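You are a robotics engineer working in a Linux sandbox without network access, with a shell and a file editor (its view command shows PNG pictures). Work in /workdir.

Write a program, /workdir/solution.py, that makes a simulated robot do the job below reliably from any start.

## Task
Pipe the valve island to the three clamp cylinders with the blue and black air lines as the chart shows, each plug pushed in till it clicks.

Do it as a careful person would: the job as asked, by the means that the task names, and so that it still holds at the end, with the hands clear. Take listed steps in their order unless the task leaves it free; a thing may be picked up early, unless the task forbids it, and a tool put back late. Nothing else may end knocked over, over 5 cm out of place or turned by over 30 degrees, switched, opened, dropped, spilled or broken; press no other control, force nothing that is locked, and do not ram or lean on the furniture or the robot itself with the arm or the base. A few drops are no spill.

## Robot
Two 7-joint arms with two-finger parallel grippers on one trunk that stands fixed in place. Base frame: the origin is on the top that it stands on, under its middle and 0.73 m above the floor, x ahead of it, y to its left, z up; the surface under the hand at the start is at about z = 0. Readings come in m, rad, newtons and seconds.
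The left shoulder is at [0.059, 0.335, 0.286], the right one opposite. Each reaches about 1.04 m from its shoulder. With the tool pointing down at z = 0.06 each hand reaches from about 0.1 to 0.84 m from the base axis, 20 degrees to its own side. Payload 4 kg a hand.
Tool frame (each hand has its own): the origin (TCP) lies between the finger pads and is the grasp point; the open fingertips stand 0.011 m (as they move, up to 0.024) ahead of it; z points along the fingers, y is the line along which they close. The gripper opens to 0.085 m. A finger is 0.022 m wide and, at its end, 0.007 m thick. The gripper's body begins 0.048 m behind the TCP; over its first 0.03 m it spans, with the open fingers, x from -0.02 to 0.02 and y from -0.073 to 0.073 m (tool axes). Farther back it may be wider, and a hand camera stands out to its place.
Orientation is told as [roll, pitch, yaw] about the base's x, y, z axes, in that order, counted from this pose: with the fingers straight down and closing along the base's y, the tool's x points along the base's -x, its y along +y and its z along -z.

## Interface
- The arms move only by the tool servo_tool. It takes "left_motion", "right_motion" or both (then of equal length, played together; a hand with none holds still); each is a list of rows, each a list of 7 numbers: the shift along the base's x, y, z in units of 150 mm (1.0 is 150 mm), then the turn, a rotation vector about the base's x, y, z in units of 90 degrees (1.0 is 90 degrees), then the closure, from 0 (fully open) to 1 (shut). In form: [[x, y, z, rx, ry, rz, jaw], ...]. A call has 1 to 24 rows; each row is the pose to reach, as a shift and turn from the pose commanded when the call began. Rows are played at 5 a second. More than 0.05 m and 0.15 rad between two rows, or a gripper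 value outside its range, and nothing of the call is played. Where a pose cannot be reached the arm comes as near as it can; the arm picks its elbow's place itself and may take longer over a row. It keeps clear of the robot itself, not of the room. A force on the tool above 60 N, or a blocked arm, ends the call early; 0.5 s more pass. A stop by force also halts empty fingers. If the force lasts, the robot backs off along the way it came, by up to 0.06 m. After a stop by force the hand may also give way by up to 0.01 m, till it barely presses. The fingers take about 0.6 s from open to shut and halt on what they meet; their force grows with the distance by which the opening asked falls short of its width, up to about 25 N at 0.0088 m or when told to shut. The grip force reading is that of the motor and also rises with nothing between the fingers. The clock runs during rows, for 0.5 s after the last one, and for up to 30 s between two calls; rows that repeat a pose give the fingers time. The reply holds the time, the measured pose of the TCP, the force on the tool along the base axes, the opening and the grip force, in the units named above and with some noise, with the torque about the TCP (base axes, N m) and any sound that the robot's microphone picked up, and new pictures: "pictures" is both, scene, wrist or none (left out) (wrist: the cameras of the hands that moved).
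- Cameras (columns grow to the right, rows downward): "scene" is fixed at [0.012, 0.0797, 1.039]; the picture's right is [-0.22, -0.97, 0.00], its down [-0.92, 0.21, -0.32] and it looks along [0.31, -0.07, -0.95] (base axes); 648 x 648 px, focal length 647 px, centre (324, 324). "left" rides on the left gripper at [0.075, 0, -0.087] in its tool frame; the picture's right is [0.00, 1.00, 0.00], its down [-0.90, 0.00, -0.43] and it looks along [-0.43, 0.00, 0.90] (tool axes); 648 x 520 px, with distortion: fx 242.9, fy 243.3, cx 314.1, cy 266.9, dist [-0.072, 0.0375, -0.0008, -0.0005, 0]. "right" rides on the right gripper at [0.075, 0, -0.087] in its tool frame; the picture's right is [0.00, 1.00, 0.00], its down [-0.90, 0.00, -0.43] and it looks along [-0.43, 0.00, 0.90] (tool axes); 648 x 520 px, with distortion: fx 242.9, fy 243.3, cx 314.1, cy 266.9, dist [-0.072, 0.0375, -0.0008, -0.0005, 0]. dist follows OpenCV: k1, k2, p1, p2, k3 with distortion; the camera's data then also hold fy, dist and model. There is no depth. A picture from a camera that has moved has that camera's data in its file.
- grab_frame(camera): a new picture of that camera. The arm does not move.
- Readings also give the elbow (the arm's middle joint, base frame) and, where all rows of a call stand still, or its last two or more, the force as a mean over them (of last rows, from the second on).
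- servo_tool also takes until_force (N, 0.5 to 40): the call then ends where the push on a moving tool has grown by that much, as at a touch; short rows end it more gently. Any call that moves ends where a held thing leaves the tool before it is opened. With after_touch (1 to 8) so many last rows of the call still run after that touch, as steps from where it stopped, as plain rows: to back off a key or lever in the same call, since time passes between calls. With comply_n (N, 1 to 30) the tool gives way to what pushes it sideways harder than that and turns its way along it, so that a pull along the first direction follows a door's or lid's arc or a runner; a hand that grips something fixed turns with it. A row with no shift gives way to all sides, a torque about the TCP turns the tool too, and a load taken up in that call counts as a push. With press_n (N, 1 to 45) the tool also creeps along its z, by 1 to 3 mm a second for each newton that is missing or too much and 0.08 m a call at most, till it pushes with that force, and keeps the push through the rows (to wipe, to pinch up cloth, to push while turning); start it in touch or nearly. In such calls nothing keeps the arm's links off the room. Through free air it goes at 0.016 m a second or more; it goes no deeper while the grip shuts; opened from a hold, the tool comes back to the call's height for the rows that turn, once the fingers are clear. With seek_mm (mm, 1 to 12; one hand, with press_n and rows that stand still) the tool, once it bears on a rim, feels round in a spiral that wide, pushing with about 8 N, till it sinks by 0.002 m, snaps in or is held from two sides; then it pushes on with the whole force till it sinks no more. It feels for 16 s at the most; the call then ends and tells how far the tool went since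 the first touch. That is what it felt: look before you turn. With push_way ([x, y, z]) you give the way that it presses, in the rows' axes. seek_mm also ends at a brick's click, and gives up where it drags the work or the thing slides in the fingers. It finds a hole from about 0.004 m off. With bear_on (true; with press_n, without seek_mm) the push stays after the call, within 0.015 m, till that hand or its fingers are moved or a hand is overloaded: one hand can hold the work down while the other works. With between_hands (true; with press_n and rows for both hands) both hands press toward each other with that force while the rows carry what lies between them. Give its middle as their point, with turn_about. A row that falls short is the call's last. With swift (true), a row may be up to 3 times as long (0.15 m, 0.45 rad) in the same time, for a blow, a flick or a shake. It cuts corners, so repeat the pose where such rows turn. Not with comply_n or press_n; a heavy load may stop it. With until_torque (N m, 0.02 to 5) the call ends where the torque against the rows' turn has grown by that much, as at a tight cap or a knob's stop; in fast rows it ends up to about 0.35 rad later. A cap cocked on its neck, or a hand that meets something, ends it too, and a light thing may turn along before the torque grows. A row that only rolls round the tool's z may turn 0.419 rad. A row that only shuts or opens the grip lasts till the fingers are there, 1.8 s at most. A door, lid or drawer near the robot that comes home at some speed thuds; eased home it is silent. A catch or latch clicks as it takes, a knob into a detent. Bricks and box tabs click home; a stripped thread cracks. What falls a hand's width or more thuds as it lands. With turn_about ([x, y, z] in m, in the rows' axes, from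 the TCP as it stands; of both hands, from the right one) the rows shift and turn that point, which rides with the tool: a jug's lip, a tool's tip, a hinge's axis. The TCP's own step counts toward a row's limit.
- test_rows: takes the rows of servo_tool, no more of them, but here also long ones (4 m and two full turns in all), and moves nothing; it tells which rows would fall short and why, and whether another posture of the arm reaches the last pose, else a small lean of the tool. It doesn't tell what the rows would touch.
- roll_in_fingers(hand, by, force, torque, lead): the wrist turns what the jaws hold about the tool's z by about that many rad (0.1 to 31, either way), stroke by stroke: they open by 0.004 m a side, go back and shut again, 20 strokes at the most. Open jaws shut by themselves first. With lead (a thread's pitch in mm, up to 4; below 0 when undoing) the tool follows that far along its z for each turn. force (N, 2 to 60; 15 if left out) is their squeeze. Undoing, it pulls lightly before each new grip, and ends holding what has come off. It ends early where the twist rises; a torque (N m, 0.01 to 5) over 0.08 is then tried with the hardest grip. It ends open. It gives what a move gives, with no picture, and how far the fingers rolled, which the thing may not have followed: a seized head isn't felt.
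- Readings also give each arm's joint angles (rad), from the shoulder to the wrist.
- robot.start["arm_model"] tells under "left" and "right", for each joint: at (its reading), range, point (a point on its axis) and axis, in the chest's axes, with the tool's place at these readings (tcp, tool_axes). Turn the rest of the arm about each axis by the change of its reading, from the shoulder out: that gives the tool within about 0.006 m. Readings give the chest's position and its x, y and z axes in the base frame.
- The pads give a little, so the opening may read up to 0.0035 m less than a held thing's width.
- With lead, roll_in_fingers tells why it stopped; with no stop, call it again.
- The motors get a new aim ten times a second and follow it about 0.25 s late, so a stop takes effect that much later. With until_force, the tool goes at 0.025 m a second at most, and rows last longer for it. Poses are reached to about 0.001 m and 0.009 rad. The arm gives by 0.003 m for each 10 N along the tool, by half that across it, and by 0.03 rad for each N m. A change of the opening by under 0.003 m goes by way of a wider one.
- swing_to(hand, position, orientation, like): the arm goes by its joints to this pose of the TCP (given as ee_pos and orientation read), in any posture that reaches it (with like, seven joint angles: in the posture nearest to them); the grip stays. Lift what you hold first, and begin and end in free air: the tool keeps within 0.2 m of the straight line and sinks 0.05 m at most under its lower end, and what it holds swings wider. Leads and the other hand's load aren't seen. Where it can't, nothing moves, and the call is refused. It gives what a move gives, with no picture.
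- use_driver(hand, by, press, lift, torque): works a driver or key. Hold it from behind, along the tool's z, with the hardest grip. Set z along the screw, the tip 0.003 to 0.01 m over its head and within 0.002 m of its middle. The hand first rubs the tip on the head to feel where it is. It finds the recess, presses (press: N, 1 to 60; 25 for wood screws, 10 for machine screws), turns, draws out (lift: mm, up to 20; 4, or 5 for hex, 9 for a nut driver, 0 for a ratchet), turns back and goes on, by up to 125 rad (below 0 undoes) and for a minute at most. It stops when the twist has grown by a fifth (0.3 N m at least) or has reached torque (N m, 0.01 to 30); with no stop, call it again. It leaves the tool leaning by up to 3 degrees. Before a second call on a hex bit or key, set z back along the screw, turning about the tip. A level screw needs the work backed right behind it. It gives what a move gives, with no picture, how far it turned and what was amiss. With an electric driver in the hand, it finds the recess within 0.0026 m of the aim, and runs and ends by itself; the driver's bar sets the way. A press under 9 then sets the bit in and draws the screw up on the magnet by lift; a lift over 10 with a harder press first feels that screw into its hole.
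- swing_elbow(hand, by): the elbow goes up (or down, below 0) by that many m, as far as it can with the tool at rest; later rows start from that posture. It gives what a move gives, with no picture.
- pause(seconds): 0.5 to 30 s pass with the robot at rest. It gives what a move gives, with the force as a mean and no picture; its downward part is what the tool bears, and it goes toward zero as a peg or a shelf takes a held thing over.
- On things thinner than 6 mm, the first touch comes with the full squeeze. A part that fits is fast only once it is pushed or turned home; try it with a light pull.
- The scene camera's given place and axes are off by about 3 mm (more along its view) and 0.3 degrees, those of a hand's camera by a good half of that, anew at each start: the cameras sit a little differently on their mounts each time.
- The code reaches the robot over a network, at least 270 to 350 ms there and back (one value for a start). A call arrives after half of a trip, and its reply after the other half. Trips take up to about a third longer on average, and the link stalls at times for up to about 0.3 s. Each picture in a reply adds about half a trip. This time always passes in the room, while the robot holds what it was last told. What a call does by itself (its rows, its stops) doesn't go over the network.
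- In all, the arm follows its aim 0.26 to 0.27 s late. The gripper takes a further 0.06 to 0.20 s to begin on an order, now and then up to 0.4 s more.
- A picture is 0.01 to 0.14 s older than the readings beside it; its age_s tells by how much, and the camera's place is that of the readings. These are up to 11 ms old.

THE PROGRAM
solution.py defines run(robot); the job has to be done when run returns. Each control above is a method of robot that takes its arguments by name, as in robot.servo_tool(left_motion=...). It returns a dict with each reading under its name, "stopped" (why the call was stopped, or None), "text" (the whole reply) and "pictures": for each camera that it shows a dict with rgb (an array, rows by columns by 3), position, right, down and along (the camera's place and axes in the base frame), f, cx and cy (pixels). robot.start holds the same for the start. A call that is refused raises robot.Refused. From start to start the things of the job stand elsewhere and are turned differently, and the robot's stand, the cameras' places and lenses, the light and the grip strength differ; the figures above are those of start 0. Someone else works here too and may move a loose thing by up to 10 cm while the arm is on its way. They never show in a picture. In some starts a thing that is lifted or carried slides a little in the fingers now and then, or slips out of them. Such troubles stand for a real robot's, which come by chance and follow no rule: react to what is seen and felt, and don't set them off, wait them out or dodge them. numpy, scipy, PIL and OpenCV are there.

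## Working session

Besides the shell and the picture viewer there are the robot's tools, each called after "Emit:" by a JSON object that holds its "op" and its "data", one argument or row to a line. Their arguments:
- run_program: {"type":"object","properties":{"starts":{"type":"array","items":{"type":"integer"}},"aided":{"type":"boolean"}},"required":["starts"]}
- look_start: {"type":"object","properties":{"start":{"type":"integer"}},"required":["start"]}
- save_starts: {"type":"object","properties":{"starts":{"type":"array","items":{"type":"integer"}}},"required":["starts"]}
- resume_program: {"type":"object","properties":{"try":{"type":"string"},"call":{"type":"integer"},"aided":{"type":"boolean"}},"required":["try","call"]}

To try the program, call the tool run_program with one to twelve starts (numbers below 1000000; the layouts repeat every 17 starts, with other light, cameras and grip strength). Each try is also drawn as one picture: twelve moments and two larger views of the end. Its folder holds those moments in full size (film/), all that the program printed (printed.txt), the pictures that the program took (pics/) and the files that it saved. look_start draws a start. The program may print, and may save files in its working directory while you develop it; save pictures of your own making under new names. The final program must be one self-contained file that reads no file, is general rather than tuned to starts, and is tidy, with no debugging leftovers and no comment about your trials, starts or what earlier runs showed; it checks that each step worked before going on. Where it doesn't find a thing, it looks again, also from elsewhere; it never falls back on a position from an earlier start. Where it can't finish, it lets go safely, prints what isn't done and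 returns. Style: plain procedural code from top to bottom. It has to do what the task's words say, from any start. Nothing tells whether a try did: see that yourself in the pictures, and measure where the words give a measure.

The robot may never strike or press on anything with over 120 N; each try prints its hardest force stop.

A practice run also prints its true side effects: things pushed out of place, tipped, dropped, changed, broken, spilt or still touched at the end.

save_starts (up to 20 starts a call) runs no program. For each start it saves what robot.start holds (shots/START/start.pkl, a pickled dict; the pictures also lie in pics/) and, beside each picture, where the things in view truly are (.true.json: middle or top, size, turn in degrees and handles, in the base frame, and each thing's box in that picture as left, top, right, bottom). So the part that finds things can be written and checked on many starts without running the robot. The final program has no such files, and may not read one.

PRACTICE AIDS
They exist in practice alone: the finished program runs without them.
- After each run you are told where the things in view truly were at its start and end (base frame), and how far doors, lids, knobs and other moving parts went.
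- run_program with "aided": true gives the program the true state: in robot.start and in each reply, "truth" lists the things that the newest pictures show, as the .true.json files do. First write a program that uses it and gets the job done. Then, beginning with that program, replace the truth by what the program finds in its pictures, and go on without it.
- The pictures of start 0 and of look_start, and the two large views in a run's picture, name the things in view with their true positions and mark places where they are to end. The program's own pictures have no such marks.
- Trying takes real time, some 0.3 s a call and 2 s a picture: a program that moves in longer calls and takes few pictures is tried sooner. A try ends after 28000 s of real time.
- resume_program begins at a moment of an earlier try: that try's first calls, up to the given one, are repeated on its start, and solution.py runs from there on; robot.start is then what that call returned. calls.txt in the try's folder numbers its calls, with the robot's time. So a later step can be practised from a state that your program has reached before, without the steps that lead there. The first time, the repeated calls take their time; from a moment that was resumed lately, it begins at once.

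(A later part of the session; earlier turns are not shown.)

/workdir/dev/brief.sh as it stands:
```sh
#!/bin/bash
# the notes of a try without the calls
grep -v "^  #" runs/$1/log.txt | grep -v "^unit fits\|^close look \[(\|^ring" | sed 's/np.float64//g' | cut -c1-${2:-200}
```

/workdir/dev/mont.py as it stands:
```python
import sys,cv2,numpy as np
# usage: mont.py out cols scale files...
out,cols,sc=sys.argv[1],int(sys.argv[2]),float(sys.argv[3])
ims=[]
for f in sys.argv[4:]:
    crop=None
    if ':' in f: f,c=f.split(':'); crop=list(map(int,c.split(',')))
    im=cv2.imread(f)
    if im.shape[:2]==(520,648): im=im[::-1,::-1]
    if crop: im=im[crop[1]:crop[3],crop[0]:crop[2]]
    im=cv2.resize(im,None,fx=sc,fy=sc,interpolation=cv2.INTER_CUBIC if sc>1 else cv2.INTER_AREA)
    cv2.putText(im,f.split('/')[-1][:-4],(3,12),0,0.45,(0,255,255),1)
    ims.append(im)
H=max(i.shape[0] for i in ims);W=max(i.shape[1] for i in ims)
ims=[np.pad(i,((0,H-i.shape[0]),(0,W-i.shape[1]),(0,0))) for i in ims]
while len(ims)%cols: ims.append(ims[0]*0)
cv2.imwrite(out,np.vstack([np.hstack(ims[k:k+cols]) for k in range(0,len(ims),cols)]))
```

Emit:
{"op": "run_program", "data": {
  "starts": [0,1,3,6,8,16],
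  "aided": true
}}

```text
start 0: the program ran to its end; ended at 305 s after 120 calls; force stops 0; side effects: none; picture: runs/018_start0/film.png
truly, at the start (base frame, m): blue air line middle [0.194, -0.091, 0.003]; blue air plug middle [0.232, 0.176, 0.007], turned -8.0 degrees; blue air plug middle [0.155, -0.358, 0.007], turned 172.0 degrees; black air line middle [0.389, 0.07, 0.003]; black air plug middle [0.321, 0.33, 0.007], turned 12.0 degrees; black air plug middle [0.438, -0.193, 0.007], turned -180.0 degrees; black air line middle [0.278, -0.044, 0.003]; black air plug middle [0.293, 0.226, 0.007], turned 2.0 degrees; black air plug middle [0.267, -0.313, 0.007], turned 177.0 degrees; blue air line middle [0.384, 0.067, 0.003]; blue air plug middle [0.392, 0.33, 0.007], turned 16.0 degrees; blue air plug middle [0.326, -0.194, 0.007], turned 164.0 degrees; black air line middle [0.303, 0.013, 0.003]; black air plug middle [0.229, 0.272, 0.007], turned 11.0 degrees; black air plug middle [0.369, -0.248, 0.007], turned -164.0 degrees; blue air line middle [0.403, -0.074, 0.004]
truly, at the end (base frame, m): blue air line middle [0.194, -0.091, 0.003]; blue air plug middle [0.232, 0.176, 0.007], turned -8.0 degrees; blue air plug middle [0.155, -0.358, 0.007], turned 172.0 degrees; black air line middle [0.384, 0.071, 0.003]; black air plug middle [0.321, 0.332, 0.007], turned 12.0 degrees; black air plug middle [0.438, -0.192, 0.007], turned -179.0 degrees; black air line middle [0.274, -0.043, 0.003]; black air plug middle [0.294, 0.226, 0.007], turned -8.0 degrees; black air plug middle [0.267, -0.313, 0.007], turned 177.0 degrees; blue air line middle [0.371, 0.068, 0.003]; blue air plug middle [0.394, 0.334, 0.007], turned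 5.0 degrees; blue air plug middle [0.324, -0.197, 0.007], turned 178.0 degrees; black air line middle [0.294, 0.01, 0.003]; black air plug middle [0.229, 0.272, 0.007], turned 11.0 degrees; black air plug middle [0.368, -0.248, 0.007], turned -166.0 degrees; blue air line middle [0.308, -0.019, 0.031]
plugged 1 rounds 7
lines right 0 of 5 [['blue ', '-', '-'], ['black', '-', '-'], ['black', '-', '-'], ['blue ', '-', '-'], ['black', '-', '-'], ['blue ']]

start 1: the program ran to its end; ended at 846 s after 325 calls; force stops 0; side effects: none; picture: runs/018_start1/film.png
truly, at the start (base frame, m): blue air line middle [0.263, 0.043, 0.003]; blue air plug middle [0.218, 0.292, 0.007], turned 32.0 degrees; blue air plug middle [0.239, -0.216, 0.007], turned -170.0 degrees; black air line middle [0.33, 0.086, 0.003]; black air plug middle [0.334, 0.356, 0.007], turned 0.0 degrees; black air plug middle [0.327, -0.184, 0.007], turned 179.0 degrees; black air line middle [0.248, -0.064, 0.003]; black air plug middle [0.194, 0.199, 0.007], turned 8.0 degrees; black air plug middle [0.301, -0.328, 0.007], turned -169.0 degrees; blue air line middle [0.387, 0.039, 0.004]; blue air plug middle [0.286, 0.284, 0.007], turned 42.0 degrees; blue air plug middle [0.47, -0.216, 0.007], turned -154.0 degrees; black air line middle [0.364, -0.082, 0.003]; black air plug middle [0.371, 0.188, 0.007], turned -1.0 degrees; black air plug middle [0.368, -0.352, 0.007], turned -179.0 degrees; blue air line middle [0.437, -0.028, 0.003]
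truly, at the end (base frame, m): blue air line middle [0.262, 0.044, 0.003]; blue air plug middle [0.218, 0.293, 0.007], turned 33.0 degrees; blue air plug middle [0.238, -0.217, 0.007], turned -170.0 degrees; black air line middle [0.367, -0.046, 0.024]; black air plug middle [0.394, 0.141, 0.008], turned -74.0 degrees; black air plug middle [0.469, -0.103, 0.042], turned 89.0 degrees; black air line middle [0.248, -0.064, 0.003]; black air plug middle [0.194, 0.199, 0.007], turned 8.0 degrees; black air plug middle [0.301, -0.328, 0.007], turned -169.0 degrees; blue air line middle [0.36, -0.009, 0.011]; blue air plug middle [0.466, 0.099, 0.052], turned -129.0 degrees; blue air plug middle [0.388, -0.247, 0.008], turned -135.0 degrees; black air line middle [0.375, -0.04, 0.015]; black air plug middle [0.47, 0.02, 0.042], turned -90.0 degrees; black air plug middle [0.47, -0.191, 0.042], turned -90.0 degrees; blue air line middle [0.372, -0.013, 0.018]
plugged 5 rounds 22
lines right 1 of 5 [['blue ', '-', '-'], ['black', '-', 'A IN'], ['black', '-', '-'], ['blue ', '-', '-'], ['black', '6', 'B IN'], ['blue ']]

start 3: the program ran to its end; ended at 751 s after 306 calls; force stops 0; side effects: none; picture: runs/018_start3/film.png
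truly, at the start (base frame, m): blue air line middle [0.203, -0.008, 0.003]; blue air plug middle [0.2, 0.258, 0.007], turned -10.0 degrees; blue air plug middle [0.216, -0.276, 0.007], turned -179.0 degrees; black air line middle [0.246, 0.11, 0.003]; black air plug middle [0.219, 0.376, 0.007], turned 1.0 degrees; black air plug middle [0.276, -0.157, 0.007], turned -176.0 degrees; black air line middle [0.203, 0.095, 0.004]; black air plug middle [0.276, 0.355, 0.007], turned -13.0 degrees; black air plug middle [0.14, -0.167, 0.007], turned 165.0 degrees; blue air line middle [0.317, 0.02, 0.003]; blue air plug middle [0.302, 0.29, 0.007], turned 3.0 degrees; blue air plug middle [0.332, -0.249, 0.007], turned -177.0 degrees; black air line middle [0.46, 0.083, 0.003]; black air plug middle [0.464, 0.353, 0.007], turned -1.0 degrees; black air plug middle [0.454, -0.187, 0.007], turned 179.0 degrees; blue air line middle [0.417, 0.016, 0.003]
truly, at the end (base frame, m): blue air line middle [0.351, 0.06, 0.021]; blue air plug middle [0.47, 0.218, 0.042], turned -90.0 degrees; blue air plug middle [0.47, -0.104, 0.042], turned -91.0 degrees; black air line middle [0.351, 0.122, 0.019]; black air plug middle [0.47, 0.255, 0.042], turned -90.0 degrees; black air plug middle [0.47, -0.053, 0.042], turned -91.0 degrees; black air line middle [0.366, -0.043, 0.024]; black air plug middle [0.47, 0.144, 0.042], turned -90.0 degrees; black air plug middle [0.47, -0.23, 0.042], turned -90.0 degrees; blue air line middle [0.347, -0.037, 0.016]; blue air plug middle [0.47, 0.107, 0.042], turned -90.0 degrees; blue air plug middle [0.47, -0.193, 0.042], turned -90.0 degrees; black air line middle [0.34, -0.012, 0.016]; black air plug middle [0.47, 0.07, 0.042], turned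 -90.0 degrees; black air plug middle [0.47, -0.141, 0.042], turned -90.0 degrees; blue air line middle [0.352, 0.04, 0.016]
plugged 12 rounds 20
lines right 5 of 5

start 6: the program ran to its end; ended at 510 s after 202 calls; force stops 0; side effects: none; picture: runs/018_start6/film.png
truly, at the start (base frame, m): blue air line middle [0.194, 0.105, 0.003]; blue air plug middle [0.211, 0.374, 0.007], turned -4.0 degrees; blue air plug middle [0.178, -0.165, 0.007], turned 176.0 degrees; black air line middle [0.246, 0.143, 0.003]; black air plug middle [0.273, 0.412, 0.007], turned -6.0 degrees; black air plug middle [0.22, -0.125, 0.007], turned 174.0 degrees; black air line middle [0.144, 0.075, 0.003]; black air plug middle [0.158, 0.344, 0.007], turned -3.0 degrees; black air plug middle [0.131, -0.195, 0.007], turned 177.0 degrees; blue air line middle [0.305, 0.058, 0.003]; blue air plug middle [0.305, 0.328, 0.007], turned 0.0 degrees; blue air plug middle [0.306, -0.212, 0.007], turned -180.0 degrees; black air line middle [0.399, -0.036, 0.003]; black air plug middle [0.391, 0.234, 0.007], turned 2.0 degrees; black air plug middle [0.406, -0.306, 0.007], turned -178.0 degrees; blue air line middle [0.343, -0.013, 0.003]
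truly, at the end (base frame, m): blue air line middle [0.301, 0.055, 0.02]; blue air plug middle [0.42, 0.218, 0.042], turned -91.0 degrees; blue air plug middle [0.42, -0.104, 0.042], turned -90.0 degrees; black air line middle [0.301, 0.103, 0.018]; black air plug middle [0.42, 0.255, 0.042], turned -90.0 degrees; black air plug middle [0.42, -0.054, 0.042], turned -90.0 degrees; black air line middle [0.314, -0.042, 0.024]; black air plug middle [0.42, 0.144, 0.042], turned -91.0 degrees; black air plug middle [0.42, -0.229, 0.042], turned -91.0 degrees; blue air line middle [0.298, -0.035, 0.016]; blue air plug middle [0.42, 0.107, 0.042], turned -90.0 degrees; blue air plug middle [0.42, -0.192, 0.042], turned -90.0 degrees; black air line middle [0.289, -0.015, 0.016]; black air plug middle [0.42, 0.07, 0.042], turned -90.0 degrees; black air plug middle [0.42, -0.141, 0.042], turned -90.0 degrees; blue air line middle [0.322, 0.026, 0.017]
plugged 12 rounds 14
lines right 5 of 5

start 8: the program ran to its end; ended at 654 s after 246 calls; force stops 0; side effects: none; picture: runs/018_start8/film.png
truly, at the start (base frame, m): blue air line middle [0.17, -0.15, 0.003]; blue air plug middle [0.199, 0.102, 0.007], turned -33.0 degrees; blue air plug middle [0.185, -0.413, 0.007], turned 172.0 degrees; black air line middle [0.198, -0.022, 0.003]; black air plug middle [0.239, 0.246, 0.007], turned -7.0 degrees; black air plug middle [0.157, -0.289, 0.007], turned 171.0 degrees; black air line middle [0.208, -0.058, 0.003]; black air plug middle [0.182, 0.208, 0.007], turned 0.0 degrees; black air plug middle [0.243, -0.325, 0.007], turned -175.0 degrees; blue air line middle [0.374, 0.04, 0.003]; blue air plug middle [0.35, 0.308, 0.007],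 turned 5.0 degrees; blue air plug middle [0.411, -0.227, 0.007], turned -171.0 degrees; black air line middle [0.311, -0.113, 0.003]; black air plug middle [0.322, 0.157, 0.007], turned -2.0 degrees; black air plug middle [0.299, -0.382, 0.007], turned 178.0 degrees; blue air line middle [0.4, -0.041, 0.003]
truly, at the end (base frame, m): blue air line middle [0.309, -0.057, 0.022]; blue air plug middle [0.42, 0.118, 0.042], turned -88.0 degrees; blue air plug middle [0.42, -0.205, 0.042], turned -89.0 degrees; black air line middle [0.306, -0.007, 0.021]; black air plug middle [0.42, 0.155, 0.042], turned -90.0 degrees; black air plug middle [0.42, -0.153, 0.042], turned -91.0 degrees; black air line middle [0.314, -0.133, 0.024]; black air plug middle [0.42, 0.044, 0.042], turned -90.0 degrees; black air plug middle [0.42, -0.329, 0.042], turned -90.0 degrees; blue air line middle [0.326, -0.136, 0.02]; blue air plug middle [0.42, 0.007, 0.042], turned -90.0 degrees; blue air plug middle [0.42, -0.292, 0.042], turned 90.0 degrees; black air line middle [0.285, -0.153, 0.016]; black air plug middle [0.42, -0.03, 0.042], turned -90.0 degrees; black air plug middle [0.42, -0.242, 0.042], turned -90.0 degrees; blue air line middle [0.311, -0.073, 0.016]
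plugged 12 rounds 16
lines right 5 of 5

start 16: the program ran to its end; ended at 697 s after 273 calls; force stops 0; side effects: none; picture: runs/018_start16/film.png
truly, at the start (base frame, m): blue air line middle [0.181, -0.036, 0.003]; blue air plug middle [0.198, 0.232, 0.007], turned -8.0 degrees; blue air plug middle [0.18, -0.305, 0.007], turned 178.0 degrees; black air line middle [0.21, 0.075, 0.003]; black air plug middle [0.162, 0.339, 0.007], turned 5.0 degrees; black air plug middle [0.264, -0.188, 0.007], turned -168.0 degrees; black air line middle [0.269, -0.083, 0.003]; black air plug middle [0.307, 0.184, 0.007], turned -8.0 degrees; black air plug middle [0.233, -0.351, 0.007], turned 173.0 degrees; blue air line middle [0.385, -0.044, 0.005]; blue air plug middle [0.464, 0.213, 0.007], turned -21.0 degrees; blue air plug middle [0.339, -0.308, 0.007], turned 171.0 degrees; black air line middle [0.432, 0.036, 0.003]; black air plug middle [0.41, 0.305, 0.007], turned -1.0 degrees; black air plug middle [0.451, -0.234, 0.007], turned -175.0 degrees; blue air line middle [0.381, 0.035, 0.003]
truly, at the end (base frame, m): blue air line middle [0.183, -0.036, 0.003]; blue air plug middle [0.199, 0.232, 0.007], turned -5.0 degrees; blue air plug middle [0.18, -0.305, 0.007], turned 178.0 degrees; black air line middle [0.219, 0.075, 0.003]; black air plug middle [0.162, 0.337, 0.007], turned 6.0 degrees; black air plug middle [0.265, -0.19, 0.007], turned -178.0 degrees; black air line middle [0.299, -0.047, 0.009]; black air plug middle [0.304, 0.167, 0.007], turned -22.0 degrees; black air plug middle [0.468, -0.104, 0.042], turned -89.0 degrees; blue air line middle [0.415, -0.184, 0.011]; blue air plug middle [0.465, -0.052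, 0.007], turned 12.0 degrees; blue air plug middle [0.278, -0.202, 0.007], turned 149.0 degrees; black air line middle [0.388, -0.096, 0.019]; black air plug middle [0.47, 0.02, 0.042], turned -90.0 degrees; black air plug middle [0.47, -0.191, 0.042], turned -90.0 degrees; blue air line middle [0.412, -0.049, 0.021]
plugged 5 rounds 18
lines right 1 of 5 [['blue ', '-', '-'], ['black', '-', '-'], ['black', '-', 'A IN'], ['blue ', '-', '-'], ['black', '6', 'B IN'], ['blue ']]
```

```bash
cd /workdir; dev/brief.sh 018_start0 230; echo; dev/brief.sh 018_start16 200
```

```text
bearings [0.4752, -0.1719] 0.5267 True [[0.1, -0.5, 1.4], [2.0, -1.4, -1.2]]
first end [(-3.21, 'A OUT', [0.432, -0.332], 0.46, ((0.0), (0.0), -5, -43)), (-3.16, '3', [0.368, 0.172], 0.36, ((0.0), (0.1), -7, -53)), (-3.06, '3', [0.393, 0.325], 0.48, ((0.0), (0.0), -9, -44))]
hover right [0.432, -0.3318] -78 tilt 0 lean 0
grip 0 0 hold [-2.2175, -0.0, 19.0026] off [0.8228, -1.152, 0.5842] 0.0158
seat A OUT tilt 0 roll 0
depth [2.4452, 0.3406, 0.0974] True
=== round 0 socket A OUT OK
second end A OUT 3 calm True True near [0.3682, 0.1724] [(0.06, [0.356, 0.181], 0.49, True, -24), (2.39, [0.393, 0.325], 0.48, False, -9), (2.45, [0.231, 0.17], 0.48, False, -5)]
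hover left [0.3559, 0.1815] 139 tilt 0 lean 0
grip 0 0 hold [-4.171, -0.0, 20.6509] off [-0.3611, -1.1265, 2.2842] 0.0155
seat 3 tilt 0 roll 0
depth [-9.4013, 1.091, -1.5509] False
seek depth [-0.1013, 1.991, 3.5491] False
home depth [1.7987, -0.309, -0.2509] False
home depth [-2.8013, 0.091, -1.0509] False
=== round 1 socket 3 --
second end A OUT 3 calm True True near [0.3559, 0.1815] [(0.3, [0.288, 0.15], 0.48, True, -38), (1.29, [0.36, -0.057], 0.3, True, -85), (1.29, [0.36, -0.057], 0.3, True, -36)]
hover left [0.2878, 0.1495] 142 tilt 0 lean 0
grip 0 0 hold [-3.765, 0.0, 21.0713] off [0.9409, 1.0657, 2.6842] 0.0155
seat 3 tilt 0 roll 0
depth [2.7927, -0.692, -1.5713] False
home depth [-5.5073, -0.192, -0.0713] False
=== round 2 socket 3 --
second end A OUT 3 calm False True near [0.2878, 0.1495] [(0.71, [0.464, 0.13], 0.46, False, -19), (1.79, [0.352, 0.018], 0.23, False, -55), (2.04, [0.342, -0.118], 0.24, False, -93)]
hover left [0.4637, 0.1296] -12 tilt 15 lean 0
grip 30 0 hold [0.4277, 0.0, 25.1612] off [0.9352, -0.3549, 1.3553] 0.0137
seat 3 tilt 30 roll 0
   REFUSED swing_to it found no way there; nothing moved
   REFUSED swing_to it found no way there; nothing moved
depth [3.1379, -0.192, -1.3041] False
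home depth [-4.7621, 0.308, 0.2959] False
=== round 3 socket 3 --
second end A OUT 3 calm True True near [0.4637, 0.1296] [(0.52, [0.464, 0.136], 0.42, True, -19), (1.88, [0.35, 0.013], 0.23, True, -57), (2.29, [0.34, -0.123], 0.22, True, -94)]
hover left [0.4638, 0.1357] -16 tilt 25 lean 0
=== round 4 socket 3 --
second end A OUT 3 calm True True near [0.4637, 0.1296] [(1.02, [0.464, 0.136], 0.42, True, -19), (1.98, [0.351, 0.013], 0.22, True, -57), (2.23, [0.34, -0.124], 0.23, True, -94)]
stuck: unplug A OUT
tow [0.4639, 0.1357] to [0.4084, 0.1127] 22 cost 0.6314 hand [0.2052, 0.0285, 0.4558] [0.2052, 0.0285, 0.5017]
seat A OUT tilt 0 roll 0
depth [0.4277, -0.1464, -1.6] True
=== round 5 socket 3 --
second end A OUT 3 calm True True near [0.4084, 0.1127] [(1.9, [0.382, 0.081], 0.24, True, -12), (2.69, [0.231, 0.17], 0.49, False, -4), (2.72, [0.393, 0.328], 0.47, False, -7)]
hover left [0.3817, 0.0809] 30 tilt 0 lean 0
close look []
=== round 6 socket 3 --
second end A OUT 3 calm True True near [0.4084, 0.1127] [(1.39, [0.384, 0.084], 0.27, True, -20), (1.39, [0.384, 0.084], 0.27, True, -64), (2.65, [0.231, 0.17], 0.48, False, -5)]

bearings [0.4753, -0.1734] 0.5241 True [[-0.8, 0.3, 1.5], [-0.2, 0.0, -3.3]]
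first end [(-3.19, '6', [0.407, 0.299], 0.35, ((0.0), (1.05), -10, -63)), (-3.17, 'B IN', [0.449, -0.227], 0.39, ((0.87), (0.0), -11, -91)), (-3.03, 'A OUT', [0.397, -0.225], 0.46, ((0.0), (0.0), -11,
hover left [0.4075, 0.2986] 90 tilt 0 lean 0
grip 0 0 hold [-4.366, 0.0, 17.787] off [0.4125, -0.7948, -0.6158] 0.0156
tow [0.4495, -0.227] to [0.3787, -0.1563] -45 cost 0.6292 hand [0.2232, -0.0007, 0.425] [0.2232, -0.0007, 0.5017]
seat 6 tilt 0 roll 0
depth [-10.0239, -0.1783, -2.087] False
seek depth [4.7761, -0.5783, -2.287] True
=== round 0 socket 6 OK
second end 6 B IN calm False True near [0.3787, -0.1563] [(0.06, [0.384, -0.17], 0.42, False, -16), (1.45, [0.258, -0.186], 0.25, False, -81), (1.85, [0.256, -0.126], 0.22, False, -63)]
hover right [0.384, -0.1698] 0 tilt 0 lean 0
grip 0 0 hold [-2.3031, 0.0, 20.8176] off [1.0986, -1.9517, 2.3842] 0.016
taut 0.5138 True
seat B IN tilt 0 roll 0
depth [3.7132, -0.1309, -3.6176] False
home depth [-2.1868, -0.0309, -1.0176] True
=== round 1 socket B IN OK
first end [(-2.99, '3', [0.353, 0.297], 0.41, ((0.0), (0.0), -14, -27)), (-2.95, 'A OUT', [0.338, -0.304], 0.37, ((0.0), inf, -14, -26)), (-2.89, 'A OUT', [0.394, -0.228], 0.38, ((0.0), (0.0), -14, -3
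hover left [0.3529, 0.2966] 95 tilt 0 lean 0
grip 0 0 hold [-3.6181, 0.0, 20.1959] off [2.0361, 0.0268, 1.7842] 0.0161
seat 3 tilt 0 roll 0
depth [1.9282, 0.0955, -0.0959] True
=== round 2 socket 3 OK
second end 3 A OUT calm True True near [0.3939, -0.2284] [(0.03, [0.395, -0.22], 0.4, True, -22), (1.38, [0.337, -0.305], 0.37, False, -19), (2.36, [0.461, 0.206], 0.36, False, -23)]
hover right [0.3954, -0.22] -91 tilt 0 lean 0
grip 0 0 hold [-4.9243, -0.0, 20.0455] off [2.3816, 1.3435, 1.6842] 0.0161
seat A OUT tilt 0 roll 0
depth [1.0344, -0.9045, -1.2455] False
home depth [-6.0656, 0.0955, 0.3545] False
=== round 3 socket A OUT --
second end 3 A OUT calm True True near [0.3954, -0.22] [(1.05, [0.456, -0.082], 0.37, True, -20), (2.02, [0.338, -0.3], 0.37, False, -14), (2.63, [0.461, 0.206], 0.36, False, -14)]
hover right [0.4565, -0.0818] 1 tilt 0 lean 0
grip 5 0 hold [-3.7805, -0.0, 21.6216] off [-0.6296, 0.4272, 1.9184] 0.0142
seat A OUT tilt 5 roll 0
depth [-4.3393, -0.0193, 0.0902] False
home depth [-5.7393, -0.2193, 0.4902] False
=== round 4 socket A OUT --
second end 3 A OUT calm True True near [0.4565, -0.0818] [(0.98, [0.463, -0.082], 0.36, True, -20), (2.0, [0.337, -0.301], 0.37, False, -18), (2.51, [0.461, 0.206], 0.36, False, -18)]
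hover right [0.4631, -0.082] -10 tilt 10 lean 0
grip 10 0 hold [-3.041, -0.0, 21.8072] off [-0.2238, 0.7875, 0.945] 0.016
seat A OUT tilt 10 roll 0
depth [-4.3083, 0.3291, -0.2478] False
home depth [-5.1083, 0.8291, -0.1478] False
=== round 5 socket A OUT --
second end 3 A OUT calm True True near [0.4631, -0.082] [(1.58, [0.463, -0.062], 0.42, True, -18), (2.0, [0.337, -0.299], 0.36, False, -17), (2.52, [0.461, 0.207], 0.37, False, -18)]
stuck: unplug 3
tow [0.4631, -0.0619] to [0.4031, -0.0619] 0 cost 0.6512 hand [0.1831, -0.0619, 0.4558] [0.1831, -0.0619, 0.5017]
seat 3 tilt 0 roll 0
depth [0.4101, 0.1874, -0.4] True
=== round 6 socket A OUT --
second end 3 A OUT calm True True near [0.4031, -0.0619] [(0.7, [0.345, -0.074], 0.44, True, -20), (2.64, [0.337, -0.292], 0.37, False, -12), (2.69, [0.461, 0.206], 0.39, False, -12)]
hover right [0.3449, -0.0739] 14 tilt 0 lean 0
grip 0 0 hold [-2.3422, -0.0, 20.6009] off [0.629, 1.4395, 2.1842] 0.0159
seat A OUT tilt 0 roll 0
=== round 7 socket A OUT --
second end 3 A OUT calm False True near [0.3449, -0.0739] [(0.29, [0.416, -0.069], 0.41, False, -21), (1.25, [0.313, -0.27], 0.35, False, -20), (2.0, [0.456, 0.205], 0.36, False, -104)]
hover right [0.4162, -0.0694] -11 tilt 0 lean 0
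grip 0 0 hold [-3.5313, -0.0, 20.2941] off [0.4983, 1.165, 1.8842] 0.0163
taut 0.5003 True
seat A OUT tilt 0 roll 0
depth [-4.8586, 0.4311, -0.9941] True
=== round 8 socket A OUT OK
first end [(-2.74, 'C OUT', [0.28, -0.201], 0.37, ((0.0), inf, -29, -41)), (-2.48, 'A IN', [0.384, -0.09], 0.3, ((0.0), (0.0), -28, -51)), (-2.45, '5', [0.388, -0.16], 0.27, ((0.0), (0.0), -31, -56))]
hover right [0.2804, -0.2014] -110 tilt 0 lean 0
pick failed [-0.474, 1.4773, 13.4842] 0.0242
=== round 9 socket C OUT --
first end [(-2.27, '5', [0.389, -0.16], 0.26, ((0.0), (0.37), -31, -56)), (-2.26, 'C OUT', [0.281, -0.201], 0.37, ((0.0), inf, -28, -41)), (-2.19, 'A IN', [0.386, -0.087], 0.28, ((0.0), (0.0), -29, -3
hover left [0.3888, -0.1605] 111 tilt 0 lean 0
close look []
=== round 10 socket 5 --
first end [(-1.94, 'A IN', [0.233, -0.344], 0.38, ((0.61), (0.0), -14, -50)), (-1.94, 'C OUT', [0.281, -0.201], 0.36, ((0.0), inf, -35, -110)), (-1.91, '5', [0.388, -0.161], 0.27, ((0.0), (0.1), -31, 
hover right [0.233, -0.3444] -99 tilt 35 lean 0
grip 0 -15 hold [-3.3679, -0.0, 23.3031] off [0.2862, -0.1617, 0.9045] 0.0149
seat A IN tilt 0 roll 0
depth [4.878, 0.393, 0.3969] True
=== round 11 socket A IN OK
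second end A IN 1 calm False False near [0.3014, 0.1561] [(1.02, [0.384, -0.089], 0.33, False, -21), (1.82, [0.266, -0.182], 0.35, False, -8), (2.03, [0.247, -0.08], 0.24, False, -28)]
hover left [0.3843, -0.0891] 63 tilt 0 lean 0
pick failed [6.742, 0.21, 5.3842] 0.0034
=== round 12 socket 1 --
second end A IN 1 calm False False near [0.3014, 0.1561] [(1.84, [0.245, -0.002], 0.23, False, -32), (1.84, [0.245, -0.002], 0.23, False, -41), (1.84, [0.267, -0.181], 0.35, False, -7)]
hover left [0.2449, -0.0025] 99 tilt 0 lean 0
pick failed [-0.4165, 0.2312, 0.3842] 0.005
=== round 13 socket 1 --
second end A IN 1 calm False False near [0.3014, 0.1561] [(1.84, [0.267, -0.181], 0.35, False, -7), (1.87, [0.244, 0.023], 0.26, False, -29), (2.05, [0.385, -0.124], 0.27, False, -24)]
hover left [0.2667, -0.1806] -88 tilt 0 lean 0
pick failed [0.2902, -0.2878, 13.3842] 0.0243
=== round 14 socket 1 --
second end A IN 1 calm False False near [0.3014, 0.1561] [(1.97, [0.244, 0.022], 0.26, False, -30), (1.97, [0.244, 0.022], 0.26, False, -77), (1.99, [0.384, -0.124], 0.27, False, -24)]
hover left [0.2439, 0.0224] 85 tilt 0 lean 0
pick failed [-0.0591, -0.0838, 0.3842] 0.0031
=== round 15 socket 1 --
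second end A IN 1 calm False False near [0.3014, 0.1561] [(1.04, [0.246, -0.037], 0.31, False, -28), (1.04, [0.246, -0.037], 0.31, False, -38), (1.57, [0.255, -0.103], 0.28, False, -28)]
hover left [0.2459, -0.0375] 94 tilt 0 lean 0
pick failed [0.4989, 0.473, -0.1158] 0.0048
=== round 16 socket 1 --
second end A IN 1 calm False False near [0.3014, 0.1561] [(1.09, [0.256, -0.105], 0.32, False, -30), (1.09, [0.256, -0.105], 0.32, False, -23), (1.34, [0.247, -0.035], 0.33, False, -28)]
hover left [0.2563, -0.1046] 104 tilt 0 lean 0
pick failed [1.5563, -0.7873, 0.5842] 0.003
=== round 17 socket 1 --
second end A IN 1 calm False False near [0.3014, 0.1561] [(1.28, [0.386, -0.122], 0.31, False, -43), (1.65, [0.247, -0.04], 0.3, False, -28), (1.65, [0.247, -0.04], 0.3, False, -37)]
```

```bash
cd /workdir; awk '/=== round 0/{f=1} f{print} /=== round 2/{exit}' runs/018_start0/log.txt | cut -c1-230 | sed 's/np.float64//g'
```

```text
=== round 0 socket A OUT OK
  #20 43s (1.8) swing   r p[0.3052, -0.2328, 0.3202] o[0, 0, -8] F[0.6, -0.6, -1.3] g0.0259 e-0.35  
  #21 45s (2.9) servo pic6  l p[0.3071, 0.1883, 0.32] o[0, 0, 8] F[-0.1, 0.6, -0.2] g0.0852 e0.33 r p[0.3055, -0.2326, 0.3199] o[0, 0, -8] F[-0.3, -1.0, 0.2] g0.0854 e-0.35  
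second end A OUT 3 calm True True near [0.3682, 0.1724] [(0.06, [0.356, 0.181], 0.49, True, -24), (2.39, [0.393, 0.325], 0.48, False, -9), (2.45, [0.231, 0.17], 0.48, False, -5)]
hover left [0.3559, 0.1815] 139 tilt 0 lean 0
  #22 54s (5.7) swing   l p[0.3588, 0.179, 0.08] o[0, 0, 139] F[0.5, -0.4, -0.1] g0.0852 e0.26  
  #23 56s (2.8) servo pic7  l p[0.3588, 0.179, 0.0801] o[0, 0, 139] F[0.7, 0.4, 0.5] g0.0242 e0.26  
close look [([-4.0, 2.7], 1, 0.55)]
  #24 58s (0.9) servo   l p[0.3546, 0.1825, 0.0395] o[0, 0, 140] F[0.4, -0.2, 0.0] g0.0242 e0.24  
  #25 59s (2.0) servo  {'until_force': 9} l p[0.3548, 0.1818, 0.0273] o[0, 0, 140] F[1.5, -0.1, 2.8] g0.0242 e0.24  
  #26 60s (2.8) servo   l p[0.3542, 0.1808, 0.0277] o[0, 1, 140] F[-1.4, -2.0, 5.5] g0.0155 e0.24  
grip 0 0 hold [-4.171, -0.0, 20.6509] off [-0.3611, -1.1265, 2.2842] 0.0155
  #27 62s (3.4) servo   l p[0.3553, 0.1822, 0.0972] o[0, 0, 140] F[-0.2, 0.5, 0.3] g0.0155 e0.27  
seat 3 tilt 0 roll 0
  #28 70s (13.5) swing   l p[0.4257, 0.1317, 0.113] o[0, 0, 0] F[-0.6, 0.0, 0.8] g0.0146 e0.25  
  #29 72s (3.0) servo   l p[0.4365, 0.1316, 0.063] o[0, 0, 0] F[0.4, 0.1, -0.3] g0.0146 e0.23  
  #30 73s (2.6) servo pic8  l p[0.4364, 0.1317, 0.0627] o[0, 0, 0] F[0.2, 0.0, 0.3] g0.0146 e0.23  
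ring [1.4153, -0.9504] 0.5363
  #31 74s (1.6) servo   l p[0.4383, 0.1305, 0.063] o[0, 0, 0] F[1.0, 0.6, -0.8] g0.0146 e0.23  
  #32 77s (4.6) servo  {'until_force': 18} l p[0.4491, 0.1319, 0.0611] o[0, 1, 0] F[-2.7, 0.8, -1.2] g0.0143 e0.24 STOP row 13 (left hand): FORCE; the commanded pose now lies on th 
depth [-9.4013, 1.091, -1.5509] False
  #33 83s (8.2) servo  {'press_n': 16, 'seek_mm': 5, 'push_way': [1, 0, 0]} l p[0.4584, 0.1328, 0.0662] o[0, 2, 0] F[-0.2, 0.5, 1.0] g0.0139 e0.24 STOP row 1 (left hand): it sank and bears again, or is held from  {'the left tool w
seek depth [-0.1013, 1.991, 3.5491] False
  #34 84s (2.2) servo   l p[0.4584, 0.1328, 0.0661] o[0, 2, 0] F[-0.5, 0.0, 0.0] g0.0241 e0.24  
  #35 85s (1.6) servo   l p[0.4526, 0.1313, 0.0627] o[0, 0, 0] F[-0.1, -0.9, -0.3] g0.0241 e0.24  
  #36 87s (2.4) servo   l p[0.4522, 0.1312, 0.0628] o[0, 0, 0] F[-0.2, 0.0, -0.5] g0.0148 e0.24  
  #37 90s (5.3) servo  {'until_force': 18} l p[0.4603, 0.1305, 0.0624] o[0, 1, 0] F[-0.5, 0.6, -0.5] g0.0143 e0.24 STOP row 11 (left hand): FORCE; the commanded pose now lies on th 
home depth [1.7987, -0.309, -0.2509] False
  #38 91s (2.9) servo   l p[0.4603, 0.1304, 0.0636] o[0, 0, 0] F[-0.5, -0.9, 0.5] g0.0240 e0.24  
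  #39 92s (1.5) servo   l p[0.4525, 0.1311, 0.063] o[0, 0, 0] F[0.8, -0.8, -0.2] g0.0240 e0.24  
  #40 94s (1.5) servo   l p[0.4522, 0.131, 0.0631] o[0, 0, 0] F[-1.2, 0.0, 0.0] g0.0146 e0.24  
  #41 96s (5.3) servo  {'until_force': 18} l p[0.4557, 0.1309, 0.0616] o[0, 1, 0] F[-1.4, 0.5, -0.5] g0.0140 e0.24 STOP row 10 (left hand): FORCE; the commanded pose now lies on th 
home depth [-2.8013, 0.091, -1.0509] False
  #42 98s (2.9) servo   l p[0.438, 0.1315, 0.063] o[0, 0, 0] F[0.2, 0.5, -0.2] g0.0140 e0.24  
  #43 99s (3.1) servo   l p[0.4268, 0.1312, 0.1131] o[0, 0, 0] F[0.3, 0.0, -0.9] g0.0140 e0.26  
  #44 105s (11.0) swing   l p[0.3147, 0.1182, 0.0804] o[0, 0, 75] F[-0.6, -0.2, -1.0] g0.0140 e0.23  
  #45 107s (8.5) servo  {'until_force': 9} l p[0.3158, 0.1186, 0.051] o[0, 0, 75] F[1.0, 1.6, 5.6] g0.0140 e0.21 STOP row 5 (left hand): FORCE; the commanded pose now lies on the 
  #46 110s (5.7) servo   l p[0.3167, 0.119, 0.0524] o[0, 0, 75] F[-0.2, 0.1, 0.6] g0.0257 e0.21  
  #47 111s (0.9) servo   l p[0.3143, 0.118, 0.13] o[0, 0, 75] F[-0.1, 0.3, 0.3] g0.0257 e0.26  
=== round 1 socket 3 --
  #48 116s (2.7) swing   l p[0.3053, 0.187, 0.3197] o[0, 0, 8] F[-0.4, -0.6, 0.0] g0.0257 e0.34  
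  #49 118s (2.3) servo pic9  l p[0.3054, 0.1871, 0.3205] o[0, 0, 8] F[-0.2, -0.6, 0.1] g0.0849 e0.34 r p[0.3055, -0.2326, 0.3199] o[0, 0, -8] F[0.1, -0.4, 0.7] g0.0854 e-0.35  
second end A OUT 3 calm True True near [0.3559, 0.1815] [(0.3, [0.288, 0.15], 0.48, True, -38), (1.29, [0.36, -0.057], 0.3, True, -85), (1.29, [0.36, -0.057], 0.3, True, -36)]
hover left [0.2878, 0.1495] 142 tilt 0 lean 0
  #50 129s (5.3) swing   l p[0.2906, 0.1476, 0.0803] o[0, 0, 142] F[0.9, -0.6, -0.4] g0.0849 e0.24  
  #51 130s (2.1) servo pic10  l p[0.2907, 0.1475, 0.0804] o[0, 0, 142] F[-0.3, -0.8, 0.2] g0.0239 e0.24  
close look [([-4.5, 2.9], 1, 0.55)]
  #52 132s (1.0) servo   l p[0.286, 0.1495, 0.0398] o[0, 0, 143] F[0.6, 0.0, 0.0] g0.0239 e0.21  
  #53 133s (1.5) servo  {'until_force': 9} l p[0.2867, 0.1505, 0.0275] o[0, 0, 143] F[-1.2, -1.4, 6.4] g0.0239 e0.20  
  #54 135s (2.4) servo   l p[0.287, 0.1514, 0.0281] o[0, 0, 143] F[-0.5, 0.9, 5.8] g0.0155 e0.20  
grip 0 0 hold [-3.765, 0.0, 21.0713] off [0.9409, 1.0657, 2.6842] 0.0155
  #55 137s (2.9) servo   l p[0.2863, 0.1501, 0.0959] o[0, 0, 143] F[0.1, 0.6, 0.4] g0.0155 e0.25  
seat 3 tilt 0 roll 0
  #56 146s (18.2) swing   l p[0.4259, 0.1302, 0.113] o[0, 0, 0] F[-0.8, -0.7, -0.8] g0.0155 e0.24  
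  #57 148s (3.0) servo   l p[0.4382, 0.1316, 0.0627] o[0, 0, 0] F[0.7, 0.5, 0.4] g0.0155 e0.22  
  #58 149s (2.2) servo pic11  l p[0.4383, 0.1316, 0.0631] o[0, 0, 0] F[-0.1, -0.9, -0.5] g0.0155 e0.22  
ring [1.1328, -0.117] 0.4863
  #59 150s (1.2) servo   l p[0.4382, 0.1302, 0.063] o[0, 0, 0] F[0.3, -0.3, -0.2] g0.0155 e0.22  
  #60 155s (6.8) servo  {'until_force': 18} l p[0.4617, 0.13, 0.0615] o[0, 1, 0] F[0.2, -0.8, -0.7] g0.0140 e0.22 STOP row 20 (left hand): FORCE; the commanded pose now lies on th 
depth [2.7927, -0.692, -1.5713] False
  #61 156s (3.0) servo   l p[0.4624, 0.1299, 0.0633] o[0, 0, 0] F[0.1, -0.3, -0.1] g0.0241 e0.22  
  #62 157s (0.8) servo   l p[0.4538, 0.1309, 0.0629] o[0, 0, 0] F[-0.1, -0.5, 0.5] g0.0241 e0.22  
  #63 159s (0.7) servo   l p[0.4534, 0.1305, 0.063] o[0, 0, 0] F[0.0, -0.1, 1.2] g0.0000 e0.22  
home depth [-5.5073, -0.192, -0.0713] False
  #64 160s (0.8) servo   l p[0.4375, 0.1314, 0.0628] o[0, 0, 0] F[0.3, -0.1, -0.9] g0.0000 e0.22  
  #65 161s (0.7) servo   l p[0.425, 0.1311, 0.113] o[0, 0, 0] F[-0.3, -0.3, -0.5] g0.0000 e0.24  
  #66 163s (0.8) servo   l p[0.4252, 0.1313, 0.1128] o[0, 0, 0] F[-0.4, -0.2, -0.7] g0.0258 e0.24  
  #67 164s (1.5) servo   l p[0.4254, 0.1293, 0.1944] o[0, 0, 0] F[0.7, 0.8, 0.6] g0.0258 e0.26  
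=== round 2 socket 3 --
```

```bash
cd /workdir; cat > dev/grips.py <<'EOF'
import re,sys
for d in sys.argv[1:]:
    L=open(f'/workdir/runs/{d}/log.txt').read().split('\n')
    print(d)
    for i,l in enumerate(L):
        if l.startswith('grip '):
            j=i-2
            while "'until_force': 9" not in L[j]: j-=1
            F=re.search(r'F\[(.*?)\]',L[j]).group(1).split(', ')[2]
            F2=re.search(r'F\[(.*?)\]',L[i-1]).group(1).split(', ')[2]
            t=l.split(); off=re.search(r'off \[(.*?)\]',l).group(1).split(', ')
            rest=[]
            for m in L[i+1:]:
                if m.startswith('==='): rest.append(m.split()[-2]+m.split()[-1]); break
                if 'depth' in m: rest.append(m.split('[')[0][:1]+'%.0f/%.1f'%(float(m.split('[')[1].split(',')[0]),float(m.split('[')[1].split(',')[2].split(']')[0]))+m.split()[-1][0])
                if m.startswith('seat'): rest.append('r'+m.split()[-1])
                if m.startswith('ring'): rest.append('g'+re.search(r' g0.0(\d\d\d)',L[L.index(m)-1]).group(1))
            print('  t%s l%s dz %.1f F %s %s %s gap %s'%(t[1],t[2],float(off[2]),F,F2,'S' if 'STOP' in L[j] else ' ',t[-1][3:]),*rest)
EOF
python3 dev/grips.py 018_start1 018_start3 018_start6 018_start8 018_start16; python3 dev/mont.py v/a.png 2 1.0 runs/018_start0/pics/007_left.png runs/018_start0/pics/008_left.png runs/018_start0/pics/010_left.png runs/018_start0/pics/011_left.png
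```

```text
018_start1
  t0 l5 dz 0.0 F 1.2 0.0   gap 161 r0 g161 d3/0.0T OUTOK
  t0 l0 dz -0.1 F -0.2 -0.1   gap 158 r0 g158 d2/-0.1T 3OK
  t0 l0 dz 0.8 F -0.7 -0.2   gap 16 r0 g160 d3/-0.1T INOK
  t0 l0 dz 2.7 F 3.3 1.0 S gap 162 r0 g162 d4/-0.0T 6OK
  t5 l0 dz -1.3 F 0.0 1.7   gap 159 r0 g159 d5/0.1T 5OK
  t0 l0 dz 0.3 F -0.1 0.6   gap 159 r0 g159 d4/0.0T 1OK
  t0 l0 dz 0.6 F 0.0 1.1   gap 158 r0 g158 d3/-0.1T INOK
  t0 l0 dz 2.4 F 4.6 5.7   gap 16 r0 g160 d2/-3.2F h-3/-1.9F OUT--
  t0 l0 dz 0.8 F 0.4 0.6   gap 14 r0 g140 d0/0.5F h-1/0.2F h-2/-1.1T INOK
018_start3
  t0 l0 dz 1.1 F 0.1 -0.1   gap 163 r0 g158 d2/-0.2T 6OK
  t0 l0 dz 2.6 F 3.6 3.4   gap 141 r0 g141 d2/-2.5T INOK
  t0 l-5 dz -0.5 F 0.5 0.2   gap 159 r0 g159 d1/0.2T 3OK
  t0 l0 dz 0.6 F -0.2 1.7   gap 163 r0 g161 d2/0.0T OUTOK
  t5 l0 dz 0.3 F -0.5 -0.3   gap 167 r0 g159 d1/-0.1T 5OK
  t0 l0 dz -0.1 F -0.4 -0.2   gap 162 r0 g162 d1/0.1T OUTOK
  t40 l0 dz 0.2 F 0.2 0.5   gap 164 r34 g164 d-18/-0.1F s-8/1.1F 1--
  t0 l0 dz -0.1 F -1.1 0.7   gap 16 r0 g160 d1/0.2T INOK
  t0 l0 dz -0.7 F 0.3 0.2   gap 157 r0 g157 d2/-0.1T 1OK
  t10 l0 dz 1.7 F 0.1 4.9   gap 158 r0 g150 d1/-0.6T INOK
  t5 l0 dz -0.1 F 0.1 0.3   gap 16 r0 g160 d2/0.1T 4OK
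  t30 l0 dz 0.1 F 0.2 -0.4   gap 166 r9 g164 d2/-1.1T 2OK
  t10 l0 dz 2.2 F -0.3 6.1   gap 161 r0 g154 d3/-0.1T OUTOK
018_start6
  t0 l-15 dz 0.3 F 0.5 0.2   gap 15 r0 g150 d2/0.3T 6OK
  t0 l0 dz -0.7 F -0.3 1.2   gap 16 r0 g157 d1/-1.2T INOK
  t0 l0 dz 0.1 F -0.3 -0.1   gap 159 r0 g159 d2/-0.1T OUTOK
  t0 l0 dz 0.9 F -0.8 0.5   gap 161 r0 g161 d2/0.2T 3OK
  t0 l0 dz -0.5 F 0.2 -0.3   gap 16 r0 g160 d1/-0.1T OUTOK
  t0 l0 dz -0.3 F 0.1 -0.2   gap 16 r0 g160 d2/0.0T 5OK
  t-5 l5 dz 1.8 F 0.3 3.6   gap 15 r0 g149 d2/0.1T 1OK
  t0 l0 dz -0.1 F 0.0 0.2   gap 159 r0 g159 d1/0.2T INOK
  t10 l0 dz -0.3 F 0.0 0.8   gap 161 r0 g161 d2/-0.0T OUTOK
  t0 l20 dz -0.4 F -0.4 0.9   gap 146 r0 g146 d2/-1.3F h1/0.6T 2OK
  t15 l-5 dz 1.6 F -0.1 5.3   gap 152 r0 g151 d-9/-1.2F s4/0.1T INOK
  t20 l0 dz 0.8 F -0.3 1.7   gap 158 r0 g164 d2/-0.8T 4OK
018_start8
  t0 l10 dz 0.7 F 0.3 -0.3   gap 157 r0 g154 d3/-0.0T OUTOK
  t0 l0 dz 2.6 F 4.5 5.5   gap 163 r0 g163 d-12/0.1F s-7/4.0F 3--
  t0 l0 dz 0.2 F 0.4 -0.4   gap 161 r0 g161 d3/-0.2T 3OK
  t0 l0 dz 0.8 F 0.4 -0.8   gap 165 r0 g159 d2/0.3T 5OK
  t0 l0 dz 3.4 F 6.5 6.8   gap 14 r0 g145 d-11/-0.8F s3/-4.5T OUTOK
  t0 l0 dz 0.9 F 1.2 0.2   gap 161 r0 g161 d2/-0.2T 6OK
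  t-5 l0 dz -0.5 F 0.8 -0.4   gap 163 r0 g163 d2/-0.4T INOK
  t35 l0 dz 0.1 F -0.5 -0.5   gap 159 r-9 g165 d4/-0.7T INOK
  t15 l0 dz 1.6 F 0.2 1.7   gap 167 r0 g160 d4/-1.1T 1OK
  t15 l0 dz 2.4 F 2.9 6.0   gap 162 r0 g147 d1/-0.7T INOK
  t0 l0 dz -0.5 F -0.1 0.3   gap 161 r0 g161 d3/0.3T 4OK
  t35 l0 dz 0.2 F -0.3 0.3   gap 163 r-26 g163 d7/-0.5T OUTOK
  t0 l0 dz 0.5 F 0.4 0.0   gap 16 r0 g160 d4/0.3T 2OK
018_start16
  t0 l0 dz -0.6 F 0.3 0.6   gap 156 r0 g156 d-10/-2.1F s5/-2.3T 6OK
  t0 l0 dz 2.4 F 3.5 5.5   gap 16 r0 g160 d4/-3.6F h-2/-1.0T INOK
  t0 l0 dz 1.8 F -0.5 1.3   gap 161 r0 g161 d2/-0.1T 3OK
  t0 l0 dz 1.7 F 5.2 4.8   gap 161 r0 g143 d1/-1.2F h-6/0.4F OUT--
  t5 l0 dz 1.9 F 0.9 0.2   gap 142 r0 g142 d-4/0.1F h-6/0.5F OUT--
  t10 l0 dz 0.9 F 2.3 2.9   gap 16 r0 g160 d-4/-0.2F h-5/-0.1F OUT--
  t0 l0 dz 2.2 F 4.9 5.7   gap 159 r0 OUT--
  t0 l0 dz 1.9 F 4.4 3.4   gap 163 r0 g160 d-5/-1.0T OUTOK
  t0 l-15 dz 0.9 F 0.2 0.8   gap 149 r0 g149 d5/0.4T INOK[ WARN:0@0.020] global loadsave.cpp:275 findDecoder imread_('runs/018_start0/pics/008_left.png'): can't open/read file: check file path/integrity
Traceback (most recent call last):
  File "/workdir/dev/mont.py", line 9, in <module>
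    if im.shape[:2]==(520,648): im=im[::-1,::-1]
       ^^^^^^^^
AttributeError: 'NoneType' object has no attribute 'shape'
```

```bash
cd /workdir; ls runs/018_start0/pics | head -40 | tr '\n' ' '
```

```text
000_left.json 000_left.png 000_right.json 000_right.png 000_scene.json 000_scene.png 003_left.json 003_left.png 003_right.json 003_right.png 006_left.json 006_left.png 006_right.json 006_right.png 007_left.json 007_left.png 007_right.json 007_right.png 011_right.json 011_right.png 021_right.json 021_right.png 028_left.json 028_left.png 028_right.json 028_right.png 031_left.json 031_left.png 040_left.json 040_left.png 065_left.json 065_left.png 065_right.json 065_right.png 069_left.json 069_left.png 078_left.json 078_left.png 091_left.json 091_left.png 
```

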